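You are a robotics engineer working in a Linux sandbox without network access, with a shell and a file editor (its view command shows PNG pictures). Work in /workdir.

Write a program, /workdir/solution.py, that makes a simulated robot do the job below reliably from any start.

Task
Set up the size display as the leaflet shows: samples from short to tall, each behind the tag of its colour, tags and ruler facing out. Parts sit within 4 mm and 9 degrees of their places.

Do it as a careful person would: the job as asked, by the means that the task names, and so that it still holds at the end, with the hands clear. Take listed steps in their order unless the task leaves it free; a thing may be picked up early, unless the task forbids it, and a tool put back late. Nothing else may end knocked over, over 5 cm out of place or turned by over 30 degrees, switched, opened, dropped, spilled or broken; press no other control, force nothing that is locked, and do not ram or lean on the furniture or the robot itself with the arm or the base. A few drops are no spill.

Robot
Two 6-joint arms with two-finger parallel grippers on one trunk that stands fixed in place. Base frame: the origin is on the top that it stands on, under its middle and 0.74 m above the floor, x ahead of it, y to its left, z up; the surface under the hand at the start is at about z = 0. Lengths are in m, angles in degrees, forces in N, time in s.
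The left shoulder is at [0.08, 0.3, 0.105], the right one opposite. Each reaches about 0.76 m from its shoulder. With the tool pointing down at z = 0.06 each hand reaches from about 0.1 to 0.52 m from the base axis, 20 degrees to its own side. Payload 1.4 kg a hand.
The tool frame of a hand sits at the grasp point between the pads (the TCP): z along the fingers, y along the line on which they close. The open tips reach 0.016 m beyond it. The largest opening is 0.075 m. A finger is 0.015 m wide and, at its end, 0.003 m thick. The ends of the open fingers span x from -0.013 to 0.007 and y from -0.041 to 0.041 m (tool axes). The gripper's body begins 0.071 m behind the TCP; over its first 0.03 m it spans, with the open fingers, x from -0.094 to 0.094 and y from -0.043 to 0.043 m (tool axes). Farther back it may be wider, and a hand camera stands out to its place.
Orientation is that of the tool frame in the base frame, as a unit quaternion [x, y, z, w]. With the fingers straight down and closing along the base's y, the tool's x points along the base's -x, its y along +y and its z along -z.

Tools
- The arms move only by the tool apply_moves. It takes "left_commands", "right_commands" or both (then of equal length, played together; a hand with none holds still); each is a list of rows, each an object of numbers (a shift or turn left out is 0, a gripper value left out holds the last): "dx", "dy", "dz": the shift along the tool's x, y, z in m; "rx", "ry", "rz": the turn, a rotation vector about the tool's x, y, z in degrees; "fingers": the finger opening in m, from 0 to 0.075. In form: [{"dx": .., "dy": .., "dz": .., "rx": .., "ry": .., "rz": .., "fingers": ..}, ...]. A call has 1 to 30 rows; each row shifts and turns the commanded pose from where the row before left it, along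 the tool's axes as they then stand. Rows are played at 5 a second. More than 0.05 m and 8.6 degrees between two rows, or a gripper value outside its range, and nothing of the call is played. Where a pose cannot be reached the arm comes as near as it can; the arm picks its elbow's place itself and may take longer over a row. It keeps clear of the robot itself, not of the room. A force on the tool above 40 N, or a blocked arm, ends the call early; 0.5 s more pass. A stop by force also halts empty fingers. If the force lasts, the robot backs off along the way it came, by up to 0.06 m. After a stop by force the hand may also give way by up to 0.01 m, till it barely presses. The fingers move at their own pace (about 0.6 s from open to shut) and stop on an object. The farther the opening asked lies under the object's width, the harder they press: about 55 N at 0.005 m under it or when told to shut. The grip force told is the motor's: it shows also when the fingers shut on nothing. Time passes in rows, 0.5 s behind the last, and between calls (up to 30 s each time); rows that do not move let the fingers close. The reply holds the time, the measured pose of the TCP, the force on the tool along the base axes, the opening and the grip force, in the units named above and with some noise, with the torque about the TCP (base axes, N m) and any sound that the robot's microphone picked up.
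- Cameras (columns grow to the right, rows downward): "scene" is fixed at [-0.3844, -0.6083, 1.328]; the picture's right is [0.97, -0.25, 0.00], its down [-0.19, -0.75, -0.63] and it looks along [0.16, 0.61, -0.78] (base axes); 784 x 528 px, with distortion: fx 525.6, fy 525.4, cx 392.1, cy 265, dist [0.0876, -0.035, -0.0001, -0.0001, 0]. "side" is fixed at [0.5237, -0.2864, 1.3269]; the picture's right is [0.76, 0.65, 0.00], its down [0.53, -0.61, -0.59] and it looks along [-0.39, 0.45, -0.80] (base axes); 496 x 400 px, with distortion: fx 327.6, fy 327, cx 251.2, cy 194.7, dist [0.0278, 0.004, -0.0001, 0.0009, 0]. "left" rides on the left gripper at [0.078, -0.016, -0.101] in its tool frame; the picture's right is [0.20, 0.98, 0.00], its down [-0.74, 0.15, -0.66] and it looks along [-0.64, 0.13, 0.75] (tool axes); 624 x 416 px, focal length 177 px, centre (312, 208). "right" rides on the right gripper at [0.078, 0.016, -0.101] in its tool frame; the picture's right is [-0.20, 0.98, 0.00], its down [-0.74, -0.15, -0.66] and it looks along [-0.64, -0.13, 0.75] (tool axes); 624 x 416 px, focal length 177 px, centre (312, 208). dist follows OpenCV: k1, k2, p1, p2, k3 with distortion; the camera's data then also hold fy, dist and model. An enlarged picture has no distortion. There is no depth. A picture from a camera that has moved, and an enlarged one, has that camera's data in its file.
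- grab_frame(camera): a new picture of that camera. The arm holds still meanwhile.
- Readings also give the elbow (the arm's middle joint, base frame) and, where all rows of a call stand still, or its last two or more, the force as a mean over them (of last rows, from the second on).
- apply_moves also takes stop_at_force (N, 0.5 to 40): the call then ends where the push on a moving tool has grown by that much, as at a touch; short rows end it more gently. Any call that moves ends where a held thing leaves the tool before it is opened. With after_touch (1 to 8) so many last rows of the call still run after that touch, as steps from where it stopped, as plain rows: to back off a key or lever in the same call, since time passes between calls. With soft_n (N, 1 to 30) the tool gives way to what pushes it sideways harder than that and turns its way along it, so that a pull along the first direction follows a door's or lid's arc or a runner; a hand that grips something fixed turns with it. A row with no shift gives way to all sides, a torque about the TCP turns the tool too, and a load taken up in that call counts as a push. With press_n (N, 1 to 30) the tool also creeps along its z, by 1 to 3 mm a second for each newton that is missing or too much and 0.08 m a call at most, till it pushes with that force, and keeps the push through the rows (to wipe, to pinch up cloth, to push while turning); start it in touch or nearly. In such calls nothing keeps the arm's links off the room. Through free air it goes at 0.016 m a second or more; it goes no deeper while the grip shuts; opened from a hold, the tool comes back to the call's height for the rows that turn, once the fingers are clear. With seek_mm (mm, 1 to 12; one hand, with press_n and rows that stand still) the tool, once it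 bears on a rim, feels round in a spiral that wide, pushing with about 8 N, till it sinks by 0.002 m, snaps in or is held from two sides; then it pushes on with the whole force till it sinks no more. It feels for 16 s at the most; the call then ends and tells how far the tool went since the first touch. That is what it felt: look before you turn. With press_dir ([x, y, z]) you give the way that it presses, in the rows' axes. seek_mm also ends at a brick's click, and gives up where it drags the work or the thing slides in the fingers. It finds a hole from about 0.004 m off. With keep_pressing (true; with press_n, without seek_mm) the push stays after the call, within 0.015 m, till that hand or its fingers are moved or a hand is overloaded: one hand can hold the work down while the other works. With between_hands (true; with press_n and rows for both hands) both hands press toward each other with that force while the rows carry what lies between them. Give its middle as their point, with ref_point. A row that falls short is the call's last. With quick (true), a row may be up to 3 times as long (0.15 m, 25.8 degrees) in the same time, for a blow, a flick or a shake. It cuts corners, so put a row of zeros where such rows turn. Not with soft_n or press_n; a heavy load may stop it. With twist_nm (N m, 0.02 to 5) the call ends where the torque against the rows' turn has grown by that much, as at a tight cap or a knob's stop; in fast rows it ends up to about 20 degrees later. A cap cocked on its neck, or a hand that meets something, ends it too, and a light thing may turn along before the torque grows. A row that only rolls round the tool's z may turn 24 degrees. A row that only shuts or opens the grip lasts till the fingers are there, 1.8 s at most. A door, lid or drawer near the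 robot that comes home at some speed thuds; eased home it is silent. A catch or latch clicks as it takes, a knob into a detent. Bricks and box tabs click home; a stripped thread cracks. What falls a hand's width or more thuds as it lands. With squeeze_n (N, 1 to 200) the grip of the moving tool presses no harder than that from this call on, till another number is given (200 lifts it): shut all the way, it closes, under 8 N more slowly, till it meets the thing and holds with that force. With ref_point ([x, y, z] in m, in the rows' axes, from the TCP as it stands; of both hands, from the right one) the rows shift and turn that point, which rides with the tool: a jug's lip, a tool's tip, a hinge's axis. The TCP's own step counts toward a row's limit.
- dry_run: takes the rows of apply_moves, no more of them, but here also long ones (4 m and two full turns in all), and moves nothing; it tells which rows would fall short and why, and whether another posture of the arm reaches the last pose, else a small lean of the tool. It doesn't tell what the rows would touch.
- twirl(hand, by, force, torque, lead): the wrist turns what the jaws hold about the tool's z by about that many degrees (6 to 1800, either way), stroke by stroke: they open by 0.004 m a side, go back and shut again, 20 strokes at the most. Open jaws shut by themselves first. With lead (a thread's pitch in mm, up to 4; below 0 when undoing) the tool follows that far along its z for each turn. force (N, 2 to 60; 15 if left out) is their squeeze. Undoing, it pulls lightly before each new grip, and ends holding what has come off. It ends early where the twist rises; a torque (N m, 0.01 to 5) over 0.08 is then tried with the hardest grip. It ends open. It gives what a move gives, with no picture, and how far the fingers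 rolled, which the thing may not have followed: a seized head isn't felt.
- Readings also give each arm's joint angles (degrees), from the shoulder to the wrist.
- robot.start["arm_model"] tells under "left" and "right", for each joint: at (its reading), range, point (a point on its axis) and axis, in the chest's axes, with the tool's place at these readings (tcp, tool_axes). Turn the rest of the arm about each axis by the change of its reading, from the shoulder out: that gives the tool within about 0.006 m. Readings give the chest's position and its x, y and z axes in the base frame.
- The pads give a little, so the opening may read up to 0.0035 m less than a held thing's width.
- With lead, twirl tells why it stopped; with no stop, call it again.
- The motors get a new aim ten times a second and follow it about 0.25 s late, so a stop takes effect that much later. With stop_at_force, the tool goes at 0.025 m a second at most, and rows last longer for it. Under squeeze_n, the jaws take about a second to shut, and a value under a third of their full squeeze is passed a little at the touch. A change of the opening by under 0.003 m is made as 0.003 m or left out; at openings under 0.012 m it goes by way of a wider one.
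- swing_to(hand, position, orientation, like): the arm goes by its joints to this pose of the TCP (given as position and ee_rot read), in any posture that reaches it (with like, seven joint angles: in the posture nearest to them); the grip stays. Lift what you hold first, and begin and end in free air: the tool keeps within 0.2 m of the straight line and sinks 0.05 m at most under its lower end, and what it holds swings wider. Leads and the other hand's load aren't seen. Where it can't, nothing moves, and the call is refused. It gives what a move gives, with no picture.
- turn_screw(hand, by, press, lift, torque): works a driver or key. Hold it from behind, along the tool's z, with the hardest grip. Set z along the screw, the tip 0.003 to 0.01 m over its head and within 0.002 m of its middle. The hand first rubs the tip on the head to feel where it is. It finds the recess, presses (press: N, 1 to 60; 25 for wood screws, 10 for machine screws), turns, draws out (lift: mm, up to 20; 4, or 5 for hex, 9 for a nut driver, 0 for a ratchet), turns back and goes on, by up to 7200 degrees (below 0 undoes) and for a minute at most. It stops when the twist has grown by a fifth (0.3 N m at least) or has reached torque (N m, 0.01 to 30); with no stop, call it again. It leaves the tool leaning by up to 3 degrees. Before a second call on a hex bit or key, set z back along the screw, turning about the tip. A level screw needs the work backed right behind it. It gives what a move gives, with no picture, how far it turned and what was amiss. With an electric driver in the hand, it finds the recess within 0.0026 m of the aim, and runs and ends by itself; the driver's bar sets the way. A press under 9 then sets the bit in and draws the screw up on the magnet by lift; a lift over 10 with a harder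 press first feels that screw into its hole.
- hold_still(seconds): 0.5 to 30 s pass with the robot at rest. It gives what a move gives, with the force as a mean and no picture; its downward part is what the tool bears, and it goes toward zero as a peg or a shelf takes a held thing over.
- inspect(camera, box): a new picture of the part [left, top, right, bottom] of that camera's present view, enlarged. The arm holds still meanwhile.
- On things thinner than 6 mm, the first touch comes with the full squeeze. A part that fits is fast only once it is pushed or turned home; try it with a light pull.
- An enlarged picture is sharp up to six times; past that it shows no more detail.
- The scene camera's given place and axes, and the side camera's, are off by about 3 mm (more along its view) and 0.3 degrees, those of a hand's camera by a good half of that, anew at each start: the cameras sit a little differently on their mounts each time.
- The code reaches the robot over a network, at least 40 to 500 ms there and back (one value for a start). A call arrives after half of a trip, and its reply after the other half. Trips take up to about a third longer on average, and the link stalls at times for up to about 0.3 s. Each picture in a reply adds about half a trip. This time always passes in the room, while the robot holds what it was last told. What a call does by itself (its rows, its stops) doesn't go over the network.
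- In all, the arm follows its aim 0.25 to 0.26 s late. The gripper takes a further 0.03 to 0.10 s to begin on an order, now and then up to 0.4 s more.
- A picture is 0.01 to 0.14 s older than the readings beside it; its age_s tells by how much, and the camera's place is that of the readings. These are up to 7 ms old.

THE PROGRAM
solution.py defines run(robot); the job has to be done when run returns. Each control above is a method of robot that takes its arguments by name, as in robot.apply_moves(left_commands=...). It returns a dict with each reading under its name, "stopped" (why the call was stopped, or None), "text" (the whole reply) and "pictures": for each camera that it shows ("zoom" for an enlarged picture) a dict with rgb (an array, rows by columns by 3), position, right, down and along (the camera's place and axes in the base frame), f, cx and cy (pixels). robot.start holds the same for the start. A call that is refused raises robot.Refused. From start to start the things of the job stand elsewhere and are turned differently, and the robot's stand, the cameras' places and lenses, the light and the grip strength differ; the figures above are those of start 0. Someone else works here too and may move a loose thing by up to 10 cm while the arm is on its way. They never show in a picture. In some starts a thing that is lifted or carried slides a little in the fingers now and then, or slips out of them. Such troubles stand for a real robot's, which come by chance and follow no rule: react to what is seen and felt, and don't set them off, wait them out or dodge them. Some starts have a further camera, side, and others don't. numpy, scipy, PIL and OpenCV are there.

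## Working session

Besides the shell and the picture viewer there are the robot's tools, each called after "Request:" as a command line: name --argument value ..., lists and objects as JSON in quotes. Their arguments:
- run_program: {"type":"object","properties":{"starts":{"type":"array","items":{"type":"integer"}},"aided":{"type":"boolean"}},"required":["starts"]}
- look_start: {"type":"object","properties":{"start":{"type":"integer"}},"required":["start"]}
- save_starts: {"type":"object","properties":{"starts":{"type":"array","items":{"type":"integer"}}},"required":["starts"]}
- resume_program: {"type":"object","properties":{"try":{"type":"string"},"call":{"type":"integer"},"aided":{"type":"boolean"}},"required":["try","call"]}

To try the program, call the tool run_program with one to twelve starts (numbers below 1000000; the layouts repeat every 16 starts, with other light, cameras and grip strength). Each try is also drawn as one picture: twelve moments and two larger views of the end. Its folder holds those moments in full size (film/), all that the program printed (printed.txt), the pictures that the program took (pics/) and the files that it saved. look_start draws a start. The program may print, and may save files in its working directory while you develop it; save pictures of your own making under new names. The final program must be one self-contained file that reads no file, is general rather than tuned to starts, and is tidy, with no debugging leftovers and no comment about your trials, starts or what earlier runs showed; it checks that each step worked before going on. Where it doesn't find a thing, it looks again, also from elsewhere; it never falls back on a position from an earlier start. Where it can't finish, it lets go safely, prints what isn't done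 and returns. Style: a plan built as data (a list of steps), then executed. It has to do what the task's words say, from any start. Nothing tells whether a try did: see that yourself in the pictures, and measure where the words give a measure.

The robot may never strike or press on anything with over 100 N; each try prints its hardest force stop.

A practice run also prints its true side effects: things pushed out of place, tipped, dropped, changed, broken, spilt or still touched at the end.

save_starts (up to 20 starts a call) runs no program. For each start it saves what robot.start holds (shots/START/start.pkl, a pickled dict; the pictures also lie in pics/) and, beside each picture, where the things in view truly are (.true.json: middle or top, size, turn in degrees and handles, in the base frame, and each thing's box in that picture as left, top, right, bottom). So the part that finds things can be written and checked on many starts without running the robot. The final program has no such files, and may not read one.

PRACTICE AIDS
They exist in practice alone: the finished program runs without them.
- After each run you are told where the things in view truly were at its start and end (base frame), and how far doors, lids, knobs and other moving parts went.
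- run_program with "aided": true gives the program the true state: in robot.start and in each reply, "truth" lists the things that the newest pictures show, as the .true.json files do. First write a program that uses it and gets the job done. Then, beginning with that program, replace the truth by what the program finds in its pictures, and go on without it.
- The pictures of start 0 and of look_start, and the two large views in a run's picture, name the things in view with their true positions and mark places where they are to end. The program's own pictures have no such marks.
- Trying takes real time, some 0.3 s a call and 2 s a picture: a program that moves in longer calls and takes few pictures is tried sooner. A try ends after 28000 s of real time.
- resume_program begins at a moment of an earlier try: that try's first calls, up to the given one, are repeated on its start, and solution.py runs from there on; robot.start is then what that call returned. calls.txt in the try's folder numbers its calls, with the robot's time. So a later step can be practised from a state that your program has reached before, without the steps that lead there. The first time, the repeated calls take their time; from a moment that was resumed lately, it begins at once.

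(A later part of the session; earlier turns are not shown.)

```bash
cd /workdir; cat src/40_vision.py src/45_search.py src/50_calibration.py
```

```text
# ---------------------------------------------------------------- pictures

LOOKS = [   # hue in degrees, saturation, value
    (WOOD, (32, 52), (0.16, 0.6), (70, 999)), (WOOD, (32, 85), (0.07, 0.4), (200, 999)),
    (GREEN, (88, 185), (0.07, 0.36), (70, 999)), (BROWN, (8, 32), (0.1, 0.58), (35, 180)),
    (DARK, (0, 359.99), (0, 0.5), (0, 72)), (GREY, (0, 359.99), (0, 0.12), (50, 999)),
    (RED, (335, 14), (0.48, 1), (35, 999)), (ORANGE, (12, 29), (0.55, 1), (55, 999)),
    (YELLOW, (34, 64), (0.56, 1), (55, 999)), (TEAL, (100, 198), (0.22, 1), (20, 999)),
    (TEAL, (55, 170), (0.15, 1), (20, 115)), (BLUE, (205, 248), (0.33, 1), (25, 999)),
    (PURPLE, (255, 350), (0.14, 0.75), (25, 999))]
BLANK = {"rgb": np.zeros((416, 624, 3), np.uint8), "f": 177.0, "cx": 312.0, "cy": 208.0}


def colours_of(rgb, gains):
    """What each pixel of a picture looks like."""
    balanced = np.where(rgb < 250, np.minimum(rgb * gains, 255), 255).astype(np.float32)
    hue, saturation, value = cv2.split(cv2.cvtColor(cv2.GaussianBlur(balanced, (0, 0), 0.7), cv2.COLOR_RGB2HSV))
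    bits = np.zeros(hue.shape, np.uint16)
    for colour, (first, last), (palest, fullest), (darkest, brightest) in LOOKS:
        bits[((hue - first) % 360 <= (last - first) % 360) & (saturation >= palest) & (saturation <= fullest)
             & (value >= darkest) & (value <= brightest)] |= colour
    pen = np.ones((11, 11), np.uint8)
    pale = ((saturation < 0.15) & (value > 110)).astype(np.uint8)
    sheet = cv2.morphologyEx(cv2.morphologyEx(pale, cv2.MORPH_CLOSE, pen), cv2.MORPH_OPEN, pen) > 0
    ink = sheet & (cv2.morphologyEx(value, cv2.MORPH_BLACKHAT, pen) > 0.1 * value)
    printed = sheet & (cv2.blur(ink.astype(np.float32), (25, 25)) > 0.02)
    return np.where(printed, bits & ~np.uint16(WOOD) | PRINT, bits)


def whiteness(pictures):
    """The gains that make the pale things in these pictures (wall, paper) grey."""
    pixels = np.vstack([rgb[::6, ::6].reshape(-1, 3) for rgb in pictures]).astype(float)
    pixels = pixels[(pixels.max(1) > 90) & (pixels.max(1) < 250)]
    gains = np.ones(3)
    for spread in (0.3, 0.18, 0.12):
        balanced = pixels * gains
        pale = np.median((pixels / pixels.mean(1, keepdims=True))[np.ptp(balanced, axis=1) < spread * balanced.max(1)], 0)
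        gains = 1 / pale
    return gains


class View:
    """A picture from a hand's camera, with the arm's state when it was taken."""

    def __init__(self, arm, picture=BLANK, q=None):
        self.arm, self.q, self.pull, self.width = arm, arm.read if q is None else q, arm.aim - arm.read, arm.width
        self.rgb, self.f, self.centre = picture["rgb"], picture["f"], np.array([picture["cx"], picture["cy"]])
        self.size = np.array(self.rgb.shape[1::-1])
        self.locate()

    @cached_property
    def colours(self):
        return colours_of(self.rgb, self.arm.gains)

    def locate(self):
        self.tool = self.arm.true_links(self.q, self.pull)[-1]
        self.camera = self.tool @ self.arm.mount()

    def project(self, points, camera=None):
        seen = apply(inv(self.camera if camera is None else camera), points)
        return np.where(seen[..., 2:] > 0.01, seen[..., :2] / np.maximum(seen[..., 2:], 0.01) * self.f + self.centre, -1e4)

    def inside(self, uv, border=0):
        return ((uv > border) & (uv < self.size - border)).all(-1)

    def at(self, image, uv):
        u, v = np.moveaxis(np.clip(uv, 0, self.size - 1).astype(int), -1, 0)
        return image[v, u]

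    def hand(self):
        """The pieces of the gripper, each with its frame in the tool's."""
        return [(finger, shift(y=s * self.width / 2)) for s, finger in FINGERS.items()] + [(BODY, np.eye(4))]

    @cached_property
    def clear(self):
        """The pixels that the gripper does not cover."""
        covered = np.zeros(self.rgb.shape[:2], np.uint8)
        for solid, frame in self.hand():
            corners = apply(frame, solid.corners)
            corners[:, Z] = np.maximum(corners[:, Z], -0.13)
            uv = np.clip(self.project(corners, self.arm.mount()), -2e4, 2e4)
            cv2.fillConvexPoly(covered, cv2.convexHull(uv.astype(np.int32)), 1)
        return ndimage.maximum_filter(covered, int(0.05 * self.f) | 1) == 0

    def shows(self, points):
        """The colours at these points, and whether the picture has them at all."""
        uv = self.project(points)
        return self.at(self.colours, uv), self.inside(uv) & self.at(self.clear, uv)

    def hidden(self, points, things, margin=2 * MM):
        eye = self.camera[:3, 3]
        points = points + 2.5 * margin * unit(eye - points)
        hidden = np.zeros(len(points), bool)
        for solid, frame in self.hand():
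            back = inv(self.tool @ frame)
            hidden |= solid.hides(apply(back, eye), apply(back, points), 2.5 * MM)
        for thing in things:
            hidden |= thing.hides(eye, points, margin)
        return hidden

    def find_edges(self, shape, pose, reach, things):
        """Where the shape's edges really lie, sought up to `reach` pixels across them.

        Gives for each edge point in sight its offset in pixels (NaN where none is found), and how
        that offset changes with a twist of the pose.
        """
        points, along, out, colours = shape.edges(apply(inv(pose), self.camera[:3, 3]))
        uv = self.project(apply(pose, points))
        keep = self.inside(uv, 4)
        keep[keep] = ~self.hidden(apply(pose, points[keep]), things)
        if not keep.any():
            return np.zeros(0), np.zeros((0, 6))
        points, along, out, colours, uv = points[keep], along[keep], out[keep], colours[keep], uv[keep]
        slopes = np.stack([self.project(apply(pose, points + 1e-5 * axis)) - uv for axis in np.eye(3)], -1) / 1e-5
        tangent = unit(np.einsum("nij,nj->ni", slopes, along))
        normal = tangent[:, ::-1] * [1, -1]
        normal *= np.where(np.einsum("ni,nij,nj->n", normal, slopes, out) < 0, -1, 1)[:, None]
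        steps = np.arange(-reach - 4, reach + 4.01, 0.5)
        line = uv[:, None] + normal[:, None] * steps[:, None]
        profile = sum(cv2.remap(self.rgb, (line + side * tangent[:, None] - 0.5).astype(np.float32), None,
                                cv2.INTER_LINEAR, borderMode=cv2.BORDER_REPLICATE).astype(np.float32) for side in (-1, 0, 1))
        change = ndimage.gaussian_filter1d(profile / 3, 1.6, axis=1, order=1) * 2
        rim = colours[:, None] == 0
        strength = np.where(rim, np.maximum(change.mean(-1), 0), norm(change))
        own = ndimage.uniform_filter1d((self.at(self.colours, line) & colours[:, None] > 0).astype(float), 5, axis=1)
        fitting = np.where(rim, 1, np.roll(own, 5, 1) * (1 - 0.75 * np.roll(own, -5, 1)))
        peaks = (strength >= np.roll(strength, 1, 1)) & (strength > np.roll(strength, -1, 1)) & (np.abs(steps) <= reach)
        score = peaks * fitting * np.sqrt(strength) * (strength > 2) * np.exp(-(steps / reach) ** 2) * self.inside(line, 2)
        rows, best = np.arange(len(uv)), np.clip(score.argmax(1), 1, len(steps) - 2)
        before, top, after = (strength[rows, best + k] for k in (-1, 0, 1))
        offsets = steps[best] + 0.25 * (before - after) / np.minimum(before - 2 * top + after, -1e-6)
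        pull = np.einsum("ni,nij->nj", normal, slopes)
        return np.where(score[rows, best] > 0.3, offsets, np.nan), np.hstack([pull, np.cross(points, pull)])


def look(arm, points=None):
    """A new view from the arm's camera: all of it, or the part around these points, enlarged."""
    if points is None:
        return View(arm, arm.robot.grab_frame(camera=arm.hand)["pictures"][arm.hand])
    whole = View(arm)
    uv = np.clip(whole.project(points), 0, whole.size)
    size = 2 * np.ceil(np.clip((np.ptp(uv, axis=0) + 12) / [6, 4], 20, 104).max()) * np.array([3, 2])
    corner = np.clip((uv.min(0) + uv.max(0) - size) // 2, 0, whole.size - size)
    return View(arm, arm.robot.inspect(camera=arm.hand, box=[int(v) for v in (*corner, *corner + size)])["pictures"]["zoom"])


@dataclass
class Fit:
    pose: np.ndarray
    support: float          # the share of the edge points in sight that lie on edges of the pictures
    count: int              # how many those are
    knowledge: np.ndarray   # what the pictures tell of the pose's twist, as an inverse covariance


def fit(shape, views, pose, spread, things=(), reach=8 * MM, slack=0.0, anchor=None):
    """Move the pose till the shape's edges lie on those in the views.

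    `spread` is how far it is likely to be from `anchor` (a twist's six standard deviations), `reach` how
    far edges are sought at first, and `slack` how well the views agree with each other.
    """
    anchor = pose if anchor is None else anchor
    prior = np.diag(1 / np.square(spread)) if np.ndim(spread) == 1 else inv(spread)
    for shrink in (1, 0.7, 0.45, 0.25, 0.12, 0.0):
        offsets, slopes, widths = [], [], []
        for view in views:
            scale = view.f / norm(pose[:3, 3] - view.camera[:3, 3])
            pixels = max(2.5, (reach * shrink + 1.5 * slack) * scale)
            found, slope = view.find_edges(shape, pose, min(pixels, 70), things)
            offsets.append(found), slopes.append(slope), widths.append(np.full(len(found), pixels / 4))
        offsets, slopes, widths = np.concatenate(offsets), np.vstack(slopes), np.concatenate(widths)
        in_sight, found = len(offsets), np.isfinite(offsets)
        offsets, slopes, widths = offsets[found], slopes[found], widths[found]
        step, away = np.zeros(6), untwist(inv(anchor) @ pose)
        for softness in (3, 2, 1.4, 1, 1):
            misfit = offsets - slopes @ step
            weights = 1 / (1 + (misfit / (softness * widths)) ** 2) ** 2 / (2 * widths) ** 2
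            knowledge = slopes.T * weights @ slopes
            step = np.linalg.solve(knowledge + prior, slopes.T @ (weights * offsets) - prior @ away)
        pose = pose @ twist(step)
    count = int((np.abs(offsets - slopes @ step) < 2 * widths).sum())
    return Fit(pose, count / max(in_sight, 1), count, knowledge)
# ---------------------------------------------------------------- finding things

CELL = 5 * MM
GRID = np.stack(np.meshgrid(np.arange(-0.06, 0.78, CELL), np.arange(-1.2, 1.2, CELL), [0.0], indexing="ij"), -1)[:, :, 0]


def tally(views, points, colour):
    """How many views show the colour at each point, and how many have the point in sight."""
    agree, asked = np.zeros((2,) + points.shape[:-1])
    for view in views:
        colours, in_sight = view.shows(points)
        agree += in_sight & (colours & colour > 0)
        asked += in_sight
    return agree, asked


def votes(views, points, colour):
    agree, asked = tally(views, points, colour)
    return agree / (asked + 1)


def matches(maps, template, yaws):
    """How well a template (a function of x and y, with a layer for each map) matches at each cell and yaw."""
    span = np.arange(-60, 61) * CELL
    offsets = np.stack(np.meshgrid(span, span, indexing="ij"), -1)
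    return np.stack([sum(cv2.filter2D(image.astype(np.float32), -1, layer, borderType=cv2.BORDER_CONSTANT) for image, layer
                         in zip(maps, template(*np.moveaxis(offsets @ turn(Z, yaw)[:2, :2], -1, 0)))) for yaw in yaws], -1)


def best_match(scores, yaws):
    i, j, k = np.unravel_index(scores.argmax(), scores.shape)
    return standing(*GRID[i, j, :2], yaws[k])


def best_oblong(image, shape):
    """Where the top of a block covers most of a map over GRID, with least of it around."""
    def template(x, y):
        beyond = np.maximum(np.abs(x) - shape.solids[0].half[X], np.abs(y) - shape.solids[0].half[Y])
        inner, ring = beyond < 0, (beyond >= 0) & (beyond < 0.025)
        return [inner / inner.sum() - 0.6 * ring / ring.sum()]

    yaws = np.arange(0, 180, 3) * DEG
    return best_match(matches([image], template, yaws), yaws)


def best_views(views, shape, pose, things, count=6):
    """The views that show most of a thing at this pose."""
    points = apply(pose, (shape.corners[::3] + shape.corners.mean(0)) / 2)
    worth = []
    for view in views:
        seen = view.shows(points)[1]
        if seen.any():
            seen &= ~view.hidden(points, things)
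        ray = points[0] - view.camera[:3, 3]
        slant = min(norm(unit(ray)[:2]), 0.55) ** 2     # from straight above, things glare and their sides fade
        worth.append(seen.mean() ** 2 * np.sqrt(view.f) / norm(ray) * slant)
    return [views[k] for k in np.argsort(worth)[::-1][:count] if worth[k] > 0]


def sliding(pose, along, yaw, up=0.3 * MM, tilt=0.1 * DEG):
    """The covariance of the twist of a thing that may have slid and turned on a level top."""
    return spread_in(shift(*-pose[:3, 3]) @ pose, [along, along, up, tilt, tilt, yaw])


def settle(shape, views, pose, things, reach=10 * MM, yaw=10 * DEG):
    """Fit a thing that rests near this pose to the views that show it best."""
    views = best_views(views, shape, pose, things)
    if not views:
        return Fit(pose, 0, 0, np.zeros((6, 6)))
    return fit(shape, views, pose, sliding(pose, reach, yaw), things, reach, slack=2 * MM)


def search(shape, views, rest, things, allowed=True, tries=5):
    """Fits of a thing that rests in this way anywhere on the bench, the best first."""
    body = apply(rest, np.vstack([solid.corners for solid in shape.solids if solid.colour == shape.colour]))
    rest = shift(*-body.mean(0)[:2]) @ rest
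    low, high = body[:, Z].min(), body[:, Z].max()
    colour = DARK if shape.colour == BLACK else shape.colour
    image = np.mean([votes(views, GRID + UP * (low + t * (high - low)), colour) for t in (0.3, 0.55, 0.8)], axis=0)
    image = ndimage.gaussian_filter(image, 1) - ndimage.uniform_filter(image, 17) * (1.5 if colour == DARK else 0.5)
    peaks = (image == ndimage.maximum_filter(image, 7)) & (image > 0.06) & allowed
    for thing in things:
        peaks[peaks] = thing.distance(GRID[peaks] + UP * (low + high) / 2) > 2 * MM
    upright = abs(rest[Z, Z]) > 0.9
    yaws = np.arange(0, 360 // shape.turns, 30) if upright and shape.turns else [0] if upright else np.arange(0, 360, 30)
    fits = []
    for x, y, _ in GRID[peaks][np.argsort(-image[peaks])[:tries]]:
        fits.append(max((settle(shape, views, standing(x, y, yaw * DEG) @ rest, things, yaw=15 * DEG if len(yaws) > 1 else 1e-4)
                         for yaw in yaws), key=merit))
    return sorted(fits, key=merit, reverse=True)


def merit(seen):
    return seen.support * seen.count / (seen.count + 15)


def find_leaflets(views, things):
    """A leaflet is a leaning sheet of print with none beside, above or below it."""
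    heights = np.array([-0.03, 0.03, 0.09, 0.15, 0.21, 0.26, 0.33])      # along the sheet
    levels = apply(LEAFLET_LEAN, UP * heights[:, None])

    def template(x, y):
        for height, (_, back, _) in zip(heights, levels):
            line = np.abs(y - back) < CELL
            sheet, beside = line & (np.abs(x) < 0.2), line & (np.abs(x) > 0.22) & (np.abs(x) < 0.27)
            yield (sheet / sheet.sum() - 0.7 * beside / beside.sum()) / 5 if 0 < height < 0.297 else -0.3 * sheet / sheet.sum()

    yaws, found = np.arange(-120, -59, 3) * DEG, []
    scores = matches([votes(views, GRID + UP * z, PRINT) for z in levels[:, Z]], template, yaws)
    while scores.max() > 0.35:
        pose = best_match(scores, yaws)
        scores[norm(GRID - pose[:3, 3]) < 0.35] = 0
        seen = settle(LEAFLET, views, pose @ LEAFLET_LEAN, things, 50 * MM, 4 * DEG)
        seen = settle(LEAFLET, views, seen.pose, things, 25 * MM, 4 * DEG)
        if seen.support > 0.45:
            found.append(Thing("leaflet", LEAFLET, seen.pose, berth=8 * MM))
    return found
# ---------------------------------------------------------------- calibration

def align_wrist(arm, views, board, move_board):
    """A first estimate of the wrist's errors: turn it till the board's top covers the green of the views."""
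    x, y = np.meshgrid(np.linspace(-0.2, 0.2, 26), np.linspace(-0.096, 0.096, 13))
    points = np.stack([x, y, np.full_like(x, BOARD.height)], -1).reshape(-1, 3)
    depth = (np.abs(points) - BOARD.solids[0].half)[:, :2].max(1)
    q, pull = np.array([view.q for view in views]), np.array([view.pull for view in views])

    def unpack(x):
        error = arm.error.copy()
        error[OFFSET] = x[:6]
        return error, board @ standing(*x[6:] * move_board)

    def misfit(x, greens, blur):
        error, pose = unpack(x)
        cameras = arm.true_links(q, pull, error)[-1] @ arm.mount()
        rows = [x[:6] / ERROR_SIZE[OFFSET], x[6:] / 0.05]
        for view, camera, (green, clear) in zip(views, cameras, greens):
            uv = view.project(apply(pose, points), camera)
            known, seen = (ndimage.map_coordinates(image, uv.T[::-1] - 0.5, order=1) for image in (clear, green))
            rows.append(3 * (seen - known * ramp(-depth, -1.2 * blur, 1.2 * blur)))
        return np.concatenate(rows)

    x = np.r_[arm.error[OFFSET], 0, 0, 0]
    for blur in (0.025, 0.01):
        greens = [[cv2.GaussianBlur(image.astype(np.float32), (0, 0), blur * view.f / 0.45)
                   for image in (view.clear & (view.colours & GREEN > 0), view.clear)] for view in views]
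        x = least_squares(misfit, x, args=(greens, blur), x_scale=0.01, max_nfev=15).x
    arm.error, board = unpack(x)
    for view in views:
        view.locate()
    return board


def calibrate(views, board, reach, shape=BOARD, things=()):
    """Refine the board's pose and the arms' errors till all views of the board agree. Gives the pose."""
    spread = reach / 2 * np.array([1, 1, 1, 4, 4, 4])
    noise = np.diag(np.r_[[0.4 * MM] * 3, [0.08 * DEG] * 3] ** 2)
    sights = {}
    for view in views:
        seen = fit(shape, [view], board, spread, things, reach)
        if seen.count >= 40 and seen.support > 0.45:
            trust = inv(inv(seen.knowledge + np.eye(6)) + noise)
            sights.setdefault(view.arm, []).append((view.q, view.pull, inv(view.camera) @ seen.pose,
                                                    np.linalg.cholesky((trust + trust.T) / 2).T))
    if not sights:
        raise Failed("the display board is not in sight")
    sights = {arm: [np.array(column) for column in zip(*rows)] for arm, rows in sights.items()}

    def misfit(x):
        pose, rows = board @ standing(*x[:3]), []
        for (arm, (q, pull, seen, weight)), error in zip(sights.items(), x[3:].reshape(len(sights), -1)):
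            cameras = arm.true_links(q, pull, error)[-1] @ arm.mount(error)
            off = np.einsum("nij,nj->ni", weight, untwist(inv(cameras @ seen) @ pose))
            rows += [(off / (1 + norm(off)[:, None] ** 2 / 12) ** 0.3).ravel(), error / ERROR_SIZE]
        return np.concatenate(rows)

    x = least_squares(misfit, np.concatenate([np.zeros(3)] + [arm.error for arm in sights]),
                      x_scale=np.concatenate([[0.01] * 3] + [ERROR_SIZE] * len(sights)), max_nfev=12).x
    for arm, error in zip(sights, x[3:].reshape(len(sights), -1)):
        arm.error = error
    for view in views:
        view.locate()
    return board @ standing(*x[:3])


def find_board(views):
    """Find the board in views of an arm whose errors are not known yet, and learn these from it."""
    wide = [view for view in views if view.f < 200]
    board = best_oblong(votes(wide, GRID + UP * BOARD.height, GREEN), BOARD)
    for order, arm in enumerate(dict.fromkeys(view.arm for view in views)):
        board = align_wrist(arm, [view for view in wide if view.arm is arm], board, move_board=order == 0)
    for view in views:
        view.locate()
    board = calibrate(views, board, 12 * MM, Shape(BOARD.solids))
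    ways = [board, board @ turn(Z, np.pi)]
    rims = [sum(fit(BOARD, [view], way, [1.5 * MM] * 3 + [0.4 * DEG] * 3, reach=3 * MM).count for view in views) for way in ways]
    return calibrate(views, ways[np.argmax(rims)], 5 * MM)
```

```bash
cd /workdir; cat src/55_scene.py src/60_planner.py
```

```text
# ---------------------------------------------------------------- the scene

FOOTPRINTS = [Thing("arm's foot", Shape([Block(74, 204, 0, 12, DARK)]), shift(0.06, 0.3 * side)) for side in SIDES.values()]
FOOTPRINTS.append(Thing("mast's foot", Shape([Rod(62, 0, 70, DARK)]), np.eye(4)))
CLUTTER_CELL = 2 * CELL
BENCH = Thing("bench", None, np.eye(4))
SURE = 0.5      # the merit of a fit that needs no second look


@dataclass
class Seat:
    """Where a part's foot is to rest, in the frame of a holder, and how deep that lies."""
    holder: Thing
    local: np.ndarray
    depth: float

    @property
    def pose(self):
        return self.holder.pose @ self.local

    def has(self, part):
        off = inv(self.pose) @ part.pose
        askew = np.abs(np.angle(np.exp(1j * heading(off) * part.shape.turns))) / max(part.shape.turns, 1)
        return norm(off[:2, 3]) < 3.5 * MM and abs(off[Z, 3]) < 3 * MM and max(lean(off), askew) < 7 * DEG


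class Scene:
    """Where the things of the job are, and how far each point is from everything else on the bench."""

    def __init__(self, arms, views, board):
        self.arms = arms
        self.board = Thing("display board", BOARD, board)
        self.things = [self.board]
        self.doubts = []      # parts that were only glimpsed
        self.wide = [view for view in views if view.f < 200]
        self.things += find_leaflets(self.wide, self.things)
        self.find_rack(views)
        self.find_loose_parts(views)
        self.map_clutter()

    def others(self, *things):
        return [thing for thing in self.things if thing not in things]

    def like(self, shape):
        return [thing for thing in self.things if thing.shape is shape]

    def holder_of(self, part):
        """What a part stands in, if anything."""
        foot = part.pose[:3, 3] + UP * 3 * MM
        holders = [thing for thing in self.others(part) if part.shape.holds and thing.distance(foot) < 0]
        return max(holders, key=lambda thing: thing.pose[Z, 3], default=None)

    def depth_of(self, part):
        holder = self.holder_of(part)
        return holder.pose[Z, 3] + holder.shape.height - part.pose[Z, 3] if holder else 0.0

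    def with_contents(self, holder):
        inside = [thing for thing in self.others(holder) if self.holder_of(thing) is holder]
        return [holder] + [thing for inner in inside for thing in self.with_contents(inner)]

    def move(self, holder, pose):
        """Give a thing a new pose, along with whatever stands in it."""
        change = pose @ inv(holder.pose)
        for thing in self.with_contents(holder):
            thing.pose = change @ thing.pose

    def find_rack(self, views):
        """The rack, with the ruler and the tags in it."""
        def likeness(shape, pose):
            x, y, z = np.meshgrid(np.linspace(-13, 13, 5), [-3, 0, 3], np.linspace(0.55, 0.98, 6) * shape.height / MM)
            return votes(views, apply(pose, np.stack([x, y, z], -1).reshape(-1, 3) * MM), shape.colour).mean()

        lit = BROWN | RED | PURPLE | YELLOW | ORANGE | TEAL | BLUE
        top = GRID + UP * RACK.height
        image = np.minimum(votes(views, top, lit), 3 * ndimage.uniform_filter(votes(views, top, BROWN), 7))
        pose = best_oblong(image, RACK)
        pose = max(pose, pose @ turn(Z, np.pi), key=lambda end: likeness(RULER, end @ RACK_SEATS[0]))
        scores = np.array([[likeness(shape, pose @ seat) for seat in RACK_SEATS[1:]] for shape in TAGS.values()])
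        things = [Thing("tag rack", RACK, pose), Thing("ruler", RULER, pose @ RACK_SEATS[0])]
        things += [Thing(f"{name}'s tag", shape, pose @ RACK_SEATS[1 + k])
                   for (name, shape), k in zip(TAGS.items(), linear_sum_assignment(-scores)[1])]
        seen = settle(Group(things), views, pose, self.things, yaw=2 * DEG)
        print("  rack", scores.max(1).round(2), round(seen.support, 2), seen.count, untwist(inv(pose) @ seen.pose) / U)  # dbg
        if seen.support > 0.3:
            self.things += things
            self.move(things[0], seen.pose)

    def free(self, *ignore):
        """The cells of GRID on which no known thing stands."""
        return np.min([thing.distance(GRID + UP * 0.005) for thing in self.others(*ignore) + FOOTPRINTS], axis=0) > 5 * MM

    def find_loose_parts(self, views):
        free = self.free()
        near = norm(GRID - self.board.pose[:3, 3]) < 0.38
        tray = settle(TRAY, views, best_oblong(votes(views, GRID + UP * TRAY.height, BROWN) * (free & near), TRAY),
                      self.things, yaw=2 * DEG)
        in_tray = np.zeros_like(free)
        if tray.support > 0.4:
            self.things.append(Thing("tray", TRAY, tray.pose))
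            in_tray = self.things[-1].distance(GRID + UP * 0.01) < 0
        print("  tray", round(tray.support, 2))  # dbg
        for name, shape, count in [(*sample, 1) for sample in SAMPLES.items()] + [("plinth", PLINTH, len(PLACES))]:
            fits = search(shape, views, np.eye(4), self.things, free & ~in_tray, 2 * count + 3)
            fits += search(shape, views, shift(z=5 * MM), self.things, in_tray, 1) if count == 1 else []
            fits.sort(key=merit, reverse=True)
            print("  ", name, [round(merit(f), 2) for f in fits])  # dbg
            for rank, seen in enumerate(fits):
                (self.things if rank < count and merit(seen) > SURE else self.doubts).append(Thing(name, shape, seen.pose))

    def map_clutter(self):
        """Whatever else stands about: space counts as taken up to where rays to the bare bench pass."""
        ground = GRID[::2, ::2]
        known = np.min([thing.distance(ground + UP * 0.005) for thing in self.things + FOOTPRINTS], axis=0) < 14 * MM
        backdrop = np.full(known.shape, WOOD)
        for leaflet in self.like(LEAFLET):
            local = apply(inv(leaflet.pose @ inv(LEAFLET_LEAN)), ground)
            known |= (np.abs(local[..., X]) < 0.225) & (local[..., Y] > -0.02) & (local[..., Y] < 0.2)
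            backdrop[(np.abs(local[..., X]) < 0.225) & (np.abs(local[..., Y]) < 0.08)] |= PRINT
        self.taken = np.zeros(ground.shape[:2] + (50,), bool)
        column = ~known & (ground[..., X] > -0.03)
        for level in range(27):
            agree, asked = tally(self.wide, ground[column] + UP * level * CLUTTER_CELL, backdrop[column])
            column[column] = agree < np.clip(0.2 * asked, 0.9, 1.9)
            self.taken[..., level] = column
        self.keep_clutter(True)

    def keep_clutter(self, cells):
        self.taken &= ndimage.binary_opening(self.taken[..., 0] & cells, np.ones((2, 2)))[..., None]
        self.clutter = (ndimage.distance_transform_edt(~self.taken) - 0.5).astype(np.float32) * CLUTTER_CELL

    def clutter_distance(self, points):
        cells = np.moveaxis((points - GRID[0, 0]) / CLUTTER_CELL, -1, 0)
        return ndimage.map_coordinates(self.clutter, cells, order=1, mode="nearest")

    def open_spots(self, count=4):
        """Seats on the bare bench, with much room round them and within easy reach."""
        ground = GRID[::2, ::2].reshape(-1, 3)
        room = np.min([thing.distance(ground + UP * 0.01) for thing in self.things] + [self.clutter_distance(ground)], axis=0)
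        reach = np.min([np.abs(norm((ground - arm.foot[:3, 3])[:, :2]) - 0.3) for arm in self.arms], axis=0)
        worth = np.minimum(room, 0.07) - 0.2 * reach - 0.05 * norm(ground - self.board.pose[:3, 3]) - (ground[:, X] < 0.12)
        seats = []
        for _ in range(count):
            best = ground[worth.argmax()]
            seats.append(Seat(BENCH, shift(*best), 0.0))
            worth[norm(ground - best) < 0.1] = -np.inf
        return seats

    def find_again(self, thing, views, radius):
        """Search these views for a thing within the radius of where it was; tells whether it is there."""
        group = self.with_contents(thing)
        others = self.others(*group)
        near = norm(GRID - thing.pose[:3, 3] * [1, 1, 0]) < radius
        if thing.shape.holds:
            fits = search(thing.shape, views, np.eye(4), others, near & self.free(*group))
            fits.append(settle(thing.shape, views, thing.pose, others))
        else:
            colours = reduce(int.__or__, [member.shape.colour for member in group])
            near = norm(GRID - thing.pose[:3, 3] * [1, 1, 0]) < radius + thing.shape.radius
            pose = best_oblong(votes(views, GRID + UP * thing.shape.height, colours) * (near & self.free(*group)), thing.shape)
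            fits = [settle(Group(group), views, way, others, yaw=2 * DEG) for way in (pose, pose @ turn(Z, np.pi), thing.pose)]
        seen = max(fits, key=merit)
        print("  again", thing.name, [round(merit(f), 2) for f in fits], untwist(inv(thing.pose) @ seen.pose) / U)  # dbg
        if merit(seen) < SURE:
            return False
        self.move(thing, seen.pose)
        if thing not in self.things:
            self.things.append(thing)
        self.keep_clutter(thing.distance(GRID[::2, ::2] + UP * 0.005) > 14 * MM)
        return True
# ---------------------------------------------------------------- keeping clear

# Balls (x, y, z, radius) that cover the upper arm, the forearm and the wrist, each in its own frame.
ARM_BALLS = [np.array(balls) * MM for balls in (
    [(x, 0, z, 29) for z in range(60, 280, 30) for x in (-8, 16)],
    [(0, 0, 0, 40), (25, 0, 35, 36)] + [(x, 0, 60, 34) for x in range(55, 250, 32)],
    [(0, 0, 0, 38), (0, 0, -74, 34), (38, 0, -74, 35), (25, 0, -35, 32)])]
# For a finger: z, some x, the radius, and how far the middle lies behind the pad (mm).
FINGER_BALLS = [(13, (1, 6), 3, 1.5), (3, (-9, -2, 5), 3.5, 2), (-9, (-19, -6, 5), 4.5, 3), (-22, (-30, -12, 3), 7, 6),
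                (-37, (-46, -28, -12, 2), 10, 9), (-58, (-86, -65, -44, -23, -2), 14, 13)]
BODY_BALLS = ([(x, y, -84, 16) for x in (-80, -61, -42, -23, -4) for y in (-28, 0, 28)]
              + [(-44, 0, z, 36) for z in (-115, -150, -185)])
CAMERA_BALLS = [(15, -3, -115, 14), (40, -8, -115, 15), (60, -13, -113, 15), (80, -18, -112, 22)]     # left hand
UPPER_ARM = Shape([Block(78, 52, 0, 264, 0)])
FOREARM = Shape([Block(320, 70, -40, 100, 0)])
SHOULDER = Shape([Block(102, 42, -105, 43, 0)])
FIXTURES = [Thing("mast", Shape([Rod(30, 0, 900, 0), Rod(55, 0, 100, 0)]))] + [
    Thing("arm's foot", Shape([Block(90, 230, 0, 30, 0)]), shift(0.06, 0.3 * side)) for side in SIDES.values()]
FIXTURES[0].pose = np.eye(4)
LEAST_GAP, TRAVEL_GAP = 2 * MM, 22 * MM
JOINT_REACH = np.array([0.35, 0.35, 0.3, 0.22, 0.17, 0.1])      # how far a turn of each joint moves the hand
RANDOM = np.random.default_rng(0)


def joint_distance(a, b):
    return norm((a - b) * JOINT_REACH)


def nearest_ways(ways, targets):
    """For each target, the way whose last stop is nearest to it, and that stop."""
    stops = np.array([way[-1] for way in ways])
    nearest = joint_distance(targets[:, None], stops).argmin(1)
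    return [ways[k] for k in nearest], stops[nearest]


def hand_balls(side, opening):
    fingers = [(x, s * (opening / 2 / MM + behind), z, radius)
               for z, xs, radius, behind in FINGER_BALLS for x in xs for s in (-1, 1)]
    return np.vstack([fingers, BODY_BALLS, np.multiply(CAMERA_BALLS, [1, side, 1, 1])]) * MM


class Room:
    """The space in which an arm moves while the other is parked, with its fingers at some opening and perhaps a load."""

    def __init__(self, scene, arm, opening, load=None, ignore=()):
        self.scene, self.arm, self.opening = scene, arm, opening
        self.hand = hand_balls(arm.side, opening)
        if load is not None:
            self.hand = np.vstack([self.hand, np.pad(load, ((0, 0), (0, 1)))])
        self.things = scene.others(*ignore)
        for other in (other for other in scene.arms if other is not arm):
            upper, fore, _, tool = other.true_links(other.parked)
            self.things += [Thing("arm", UPPER_ARM, upper, 15 * MM), Thing("arm", FOREARM, fore @ shift(0.12), 15 * MM),
                            Thing("arm", Shape([Block(220, 100, -250, 20, 0)]), tool, 15 * MM),
                            Thing("arm", Shape([Rod(70, -105, 45, 0)]), other.foot, 15 * MM)]

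    def gaps(self, q):
        """For each joint position, the gaps to the bench, the clutter, the robot itself and each thing."""
        groups = ARM_BALLS + [self.hand]
        centres = np.concatenate([apply(frame, balls[:, :3]) for frame, balls in zip(self.arm.true_links(q), groups)], 1)
        radii = np.concatenate([balls[:, 3] for balls in groups])
        gaps = [(centres[..., Z] - radii).min(1), (self.scene.clutter_distance(centres) - radii).min(1),
                np.minimum(self.own_gap(q), self.own_gap(q + self.arm.error[OFFSET]))]
        for thing in self.things:
            corners = apply(thing.pose, thing.shape.corners)
            middle = corners.mean(0)
            near = norm(centres - middle) < norm(corners - middle).max() + 0.08
            gap = np.ones(near.shape)
            if near.any():
                gap[near] = thing.distance(centres[near])
            gaps.append((gap - radii).min(1) - thing.berth)
        return np.stack(gaps, -1)

    def own_gap(self, q):
        """The shapes of the robot are drawn with room to spare, so the hand may enter them a little."""
        upper, _, _, tool = links(q)
        frames = [(UPPER_ARM, upper @ shift(0.004)), (SHOULDER, turn(Z, q[:, 0]) @ shift(0.016))]
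        frames += [(thing.shape, inv(self.arm.foot) @ thing.pose) for thing in FIXTURES]
        return 5 * MM + np.min([(shape.distance(apply(inv(frame) @ tool, self.hand[:, :3])) - self.hand[:, 3]).min(1)
                                for shape, frame in frames], axis=0)

    def risk(self, q):
        """A cost that grows as gaps narrow and joints near their ends; infinite where the arm can't be."""
        flat = q.reshape(-1, 6)
        cost = np.full(len(flat), np.inf)
        reached = np.isfinite(flat).all(-1)
        if reached.any():
            gaps = self.gaps(flat[reached])
            ends = np.exp(-np.minimum(flat - LOWEST, HIGHEST - flat)[reached] / (3 * DEG)).sum(-1)
            cost[reached] = np.where(gaps.min(-1) > LEAST_GAP, np.exp(-np.maximum(gaps, 0) / (6 * MM)).sum(-1) + ends, np.inf)
        return cost.reshape(q.shape[:-1])

    def route(self, goal):
        """Joint positions that lead to the goal. Trees of random steps grow from both ends till they meet."""
        ends = np.array([self.arm.read, goal])
        tips, tight = self.arm.tool(ends)[:, :3, 3], self.gaps(ends).min(-1) - 1.5 * MM

        def progress(a, b):
            """How much of each step from a to b is clear; only near the ends may the gaps be narrow."""
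            counts = (joint_distance(a, b) / (9 * MM)).astype(int) + 2
            step, t = np.repeat(np.arange(len(a)), counts), np.concatenate([np.arange(1, n + 1) / n for n in counts])
            q = a[step] + t[:, None] * (b - a)[step]
            away = norm(self.arm.tool(q)[:, None, :3, 3] - tips)
            blocked = self.gaps(q).min(-1) < np.minimum(TRAVEL_GAP, (tight + 0.15 * away).min(-1))
            share = np.ones(len(a))
            np.minimum.at(share, step[blocked], (t - 1 / counts[step])[blocked])
            return share

        def shortened(way):
            first, second = np.triu_indices(len(way), 1)
            cost = np.zeros((len(way),) * 2)
            cost[first, second] = (joint_distance(way[first], way[second]) + 0.02) * (
                (progress(way[first], way[second]) == 1) | (second == first + 1))
            before, kept = dijkstra(cost, indices=0, return_predecessors=True)[1], [len(way) - 1]
            while kept[0]:
                kept.insert(0, before[kept[0]])
            return way[kept]

        if progress(ends[:1], ends[1:])[0] == 1:
            return ends[1:]
        trees = [[ends[:1]], [ends[1:]]]      # each entry is the way from the tree's end to one of its tips
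        for attempt in range(40):
            own, other = trees[attempt % 2], trees[1 - attempt % 2]
            targets = ends[0] + np.clip(RANDOM.uniform(-0.3, 1.3, (30, 1)), 0, 1) * (goal - ends[0])
            targets += RANDOM.normal(size=(30, 6)) * min(0.03 + 0.008 * attempt, 0.2) / JOINT_REACH
            targets = np.clip(targets, LOWEST + 2 * DEG, HIGHEST - 2 * DEG)
            ways, starts = nearest_ways(own, targets)
            share = progress(starts, targets)
            grown = [np.vstack([way, start + t * (0.8 if t < 1 else 1) * (target - start)])
                     for way, start, target, t in zip(ways, starts, targets, share) if t > 0]
            if not grown:
                continue
            own += grown
            reached = np.array([way[-1] for way in grown])
            ways, starts = nearest_ways(other, reached)
            joined = [np.vstack([a, b[::-1]]) for a, b, t in zip(grown, ways, progress(reached, starts)) if t == 1]
            if joined:
                way = shortened(min(joined, key=lambda way: joint_distance(way[:-1], way[1:]).sum())[::1 - attempt % 2 * 2])
                return shortened(np.insert(way, range(1, len(way)), (way[:-1] + way[1:]) / 2, axis=0))[1:]
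        raise Failed(f"the {self.arm.hand} arm has no clear way")

    def go(self, goal, pace=1.0):
        if np.isnan(goal).any():
            raise Failed(f"the {self.arm.hand} arm cannot reach")
        return self.arm.travel(self.route(goal), pace)

    def vantage(self, points, near, far, used=()):
        """A roomy joint position, unlike the used ones, from which the camera has a slanting view of the points."""
        middle, count = points.mean(0), 3000
        spots = middle + RANDOM.uniform([-far, -far, 0.05], [far, far, 0.22], (count, 3))
        q = self.arm.solve(standing(*spots.T[:2], RANDOM.uniform(-np.pi, np.pi, count), spots[:, Z])
                           @ turn(Y, RANDOM.uniform(-55, 35, count) * DEG) @ TOOL_DOWN)
        q = q[np.isfinite(q).all(-1)]
        cameras = self.arm.tool(q) @ self.arm.mount()
        rays = middle - cameras[:, :3, 3]
        slant, ahead = np.arccos(-unit(rays)[:, Z]), np.sum(unit(rays) * cameras[:, :3, Z], -1)
        q = q[(norm(rays) > near) & (norm(rays) < far) & (slant > 25 * DEG) & (slant < 58 * DEG) & (ahead > 0.75)][:120]
        best = (0.0, None)
        for position in q[self.gaps(q).min(-1) > 30 * MM] if len(q) else ():
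            view = View(self.arm, q=position)
            seen = view.inside(view.project(points), 10) & ~view.hidden(points, self.things)
            fresh = min([joint_distance(position, other) for other in used] + [0.3])
            best = max(best, (seen.mean() ** 2 * fresh, position), key=lambda pair: pair[0])
        return best[1]


def line(tool, way, count=5):
    """Tool frames from this one on along a straight way."""
    return shift(*np.linspace(np.zeros(3), way, count).T) @ tool


# ---------------------------------------------------------------- choosing a grip

PAD = shift(z=6 * MM)       # the middle of the pads' touch, in the tool's frame
TIP = np.array([(0, 0, 16), (8, 0, 16), (-13, 0, 3)]) * MM
SPARE = 16 * MM             # how much wider than a part the fingers open
HOVER = 16 * MM             # how high over its holder a part comes and goes
INSET = 4.5 * MM            # how far from a seat's wall a leaning part comes down, and how deep it dips


@dataclass
class Grip:
    arm: Arm
    tool: np.ndarray        # the tool's frame in the part's
    width: float
    cost: float = 0.0

    def is_shut_on_part(self):
        return abs(self.arm.width - self.width + 1 * MM) < min(4 * MM, self.width / 2)


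def variants(shape):
    """The turns about its axis that leave a part looking the same."""
    count = shape.turns or 24
    return turn(Z, np.arange(count) * 2 * np.pi / count)


@cache
def grips_of(shape):
    """Tool frames for holding a part, the part's width between the pads for each, and how awkward it is."""
    yaws = np.arange(0, 360, 90) if shape.turns == 1 else [0]
    rows = []
    for height, yaw, tilt in itertools.product(shape.holds, yaws, range(-80, 81, 8)):
        tool = turn(Z, yaw * DEG) @ turn(Y, -tilt * DEG) @ TOOL_DOWN @ inv(PAD)
        tool[Z, 3] += height * MM - apply(tool, TIP)[:, Z].min()
        width = 2 * (0.1 - shape.distance(apply(tool @ PAD, [0, 0.1, 0])))
        by_edges = shape.turns == 1 and yaw % 180 == 90
        balls = hand_balls(1, width + SPARE)
        if (shape.distance(apply(tool, balls[:, :3])) - balls[:, 3]).min() > 5 * MM:
            rows.append((tool, round(width, 4), (tilt / 70) ** 2 + 0.5 * by_edges))
    return [np.array(column) for column in zip(*rows)]


def way_out(scene, arm, part, pose, tool, width):
    """The risk of the best straight way for the open hand to leave a part at this pose, and that way."""
    room, best = Room(scene, arm, width + SPARE, ignore=[part]), (np.inf, None)
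    part = Thing(part.name, part.shape, pose)
    room.things.append(part)
    shut = hand_balls(arm.side, 0.0)
    across = unit(tool[:3, X] * [1, 1, 0])
    for way in (-tool[:3, Z], UP, unit(UP + across), unit(UP - across), across, -across):
        for length in (0.03, 0.045, 0.06, 0.08):
            if (part.distance(apply(tool, shut[:, :3]) + way * length) - shut[:, 3]).min() > 12 * MM:
                risks = room.risk(arm.solve(line(tool, way * length)))
                best = min(best, (risks.mean() + 2 * risks[-1] + 3 * length, way * length), key=lambda pair: pair[0])
                break
    return best


def view_cost(tools, arm, pose):
    """The hand's camera should see a place neither from the side nor from straight above."""
    slant = np.arccos(unit((tools @ arm.mount())[..., :3, 3] - pose[:3, 3])[..., Z])
    return (np.maximum(slant - 55 * DEG, 0) / (20 * DEG)) ** 2 + (np.maximum(20 * DEG - slant, 0) / (30 * DEG)) ** 2


def station_costs(scene, arm, part, pose, depth, tools, widths):
    """What it costs to hold a part at this pose and to lift it from there, for each grip and variant."""
    frames = pose @ variants(part.shape) @ tools[:, None]
    q = arm.solve(np.stack([frames, shift(z=depth + HOVER) @ frames]))
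    q[:, ~np.isfinite(q).all((0, -1))] = np.nan
    costs = np.zeros(frames.shape[:2])
    for width in np.unique(widths):
        alike = widths == width
        costs[alike] = Room(scene, arm, width + SPARE, ignore=[part]).risk(q[:, alike]).sum(0)
    return costs + view_cost(frames, arm, pose)


@dataclass
class Entry:
    """A leaning way into a seat: the toe, the lowest point of the part's foot, dips in first and is drawn to the wall."""
    seat: Seat
    toe: np.ndarray
    inset: np.ndarray       # how far from the wall the toe comes down
    slant: np.ndarray       # the lean, as a rotation vector

    def pose(self, height, inset=1.0):
        """The leaning part's pose, with the toe at this height over the seat's rim."""
        toe = self.toe + inset * self.inset + UP * (self.seat.depth + height)
        return self.seat.pose @ twist(np.r_[toe, self.slant]) @ shift(*-self.toe)


def entries_of(shape, seat):
    """The ways to lean a part into a seat, each with a cost that grows as the lean gets smaller."""
    foot = shape.solids[0]
    if not shape.turns:
        return [(Entry(seat, out * foot.radius, -out * INSET, np.cross(UP, out) * slope * DEG), cost)
                for slope, cost in ((18, 0), (13, 0.4), (8, 1)) for out in Rod.spokes(np.arange(8) * np.pi / 4)]
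    slopes = [((9, 9), 0), ((6, 6), 0.4), ((4, 4), 1)] if shape.turns == 4 else [
        ((along, across), (9 - along) / 10 + (20 - across) ** 2 / 200) for along in (9, 5) for across in (20, 14, 8, 4, 0)]
    return [(Entry(seat, out * foot.half, -out * np.minimum(foot.half, INSET), np.cross(UP, out * [*slope, 0]) * DEG), cost)
            for slope, cost in slopes for out in np.array(list(itertools.product((-1, 1), (-1, 1), [0])))]


def choose_entry(scene, part, grip, seat, turns):
    """The cost of the best entry with the part in one of these turns about its axis, and that entry."""
    entries, costs = zip(*(pair for turned in turns
                           for pair in entries_of(part.shape, Seat(seat.holder, seat.local @ turned, seat.depth))))
    tools = np.array([[entry.pose(HOVER), entry.pose(-INSET, 0), entry.seat.pose] for entry in entries]) @ grip.tool
    q = grip.arm.solve(tools)
    q[~np.isfinite(q).all((1, 2))] = np.nan
    skin = part.shape.skin[part.shape.skin[:, Z] > seat.depth + 8 * MM]
    room = Room(scene, grip.arm, grip.width, apply(inv(grip.tool), skin), [part])
    costs = costs + room.risk(q).mean(1) + view_cost(tools[:, 0], grip.arm, seat.pose)
    return costs.min(), entries[costs.argmin()]


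def choose_grip(scene, part, start, seat):
    """The best grip for carrying a part from a station (a pose and a depth) to a seat, or None."""
    tools, widths, awkward = grips_of(part.shape)
    options = []
    for arm in scene.arms:
        first, last = (station_costs(scene, arm, part, *station, tools, widths) for station in (start, (seat.pose, seat.depth)))
        costs = first + (last.min(1) + awkward)[:, None]
        for k, variant in zip(*np.unravel_index(np.argsort(costs, None)[:40], costs.shape)):
            options.append((costs[k, variant], arm, k, variant, last[k].argmin()))
    grips = []
    for cost, arm, k, *turned in sorted(options, key=lambda option: option[0]):
        if np.isinf(cost) or len(grips) == 6:
            break
        first, last = variants(part.shape)[turned]
        grip = Grip(arm, first @ tools[k], widths[k], cost)
        grip.cost += way_out(scene, arm, part, start[0], start[0] @ grip.tool, grip.width)[0]
        grip.cost += way_out(scene, arm, part, seat.pose, seat.pose @ last @ tools[k], grip.width)[0]
        if np.isfinite(grip.cost):
            grip.cost += choose_entry(scene, part, grip, seat, [last @ inv(first)])[0]
        if np.isfinite(grip.cost):
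            grips.append(grip)
    return min(grips, key=lambda grip: grip.cost, default=None)
```

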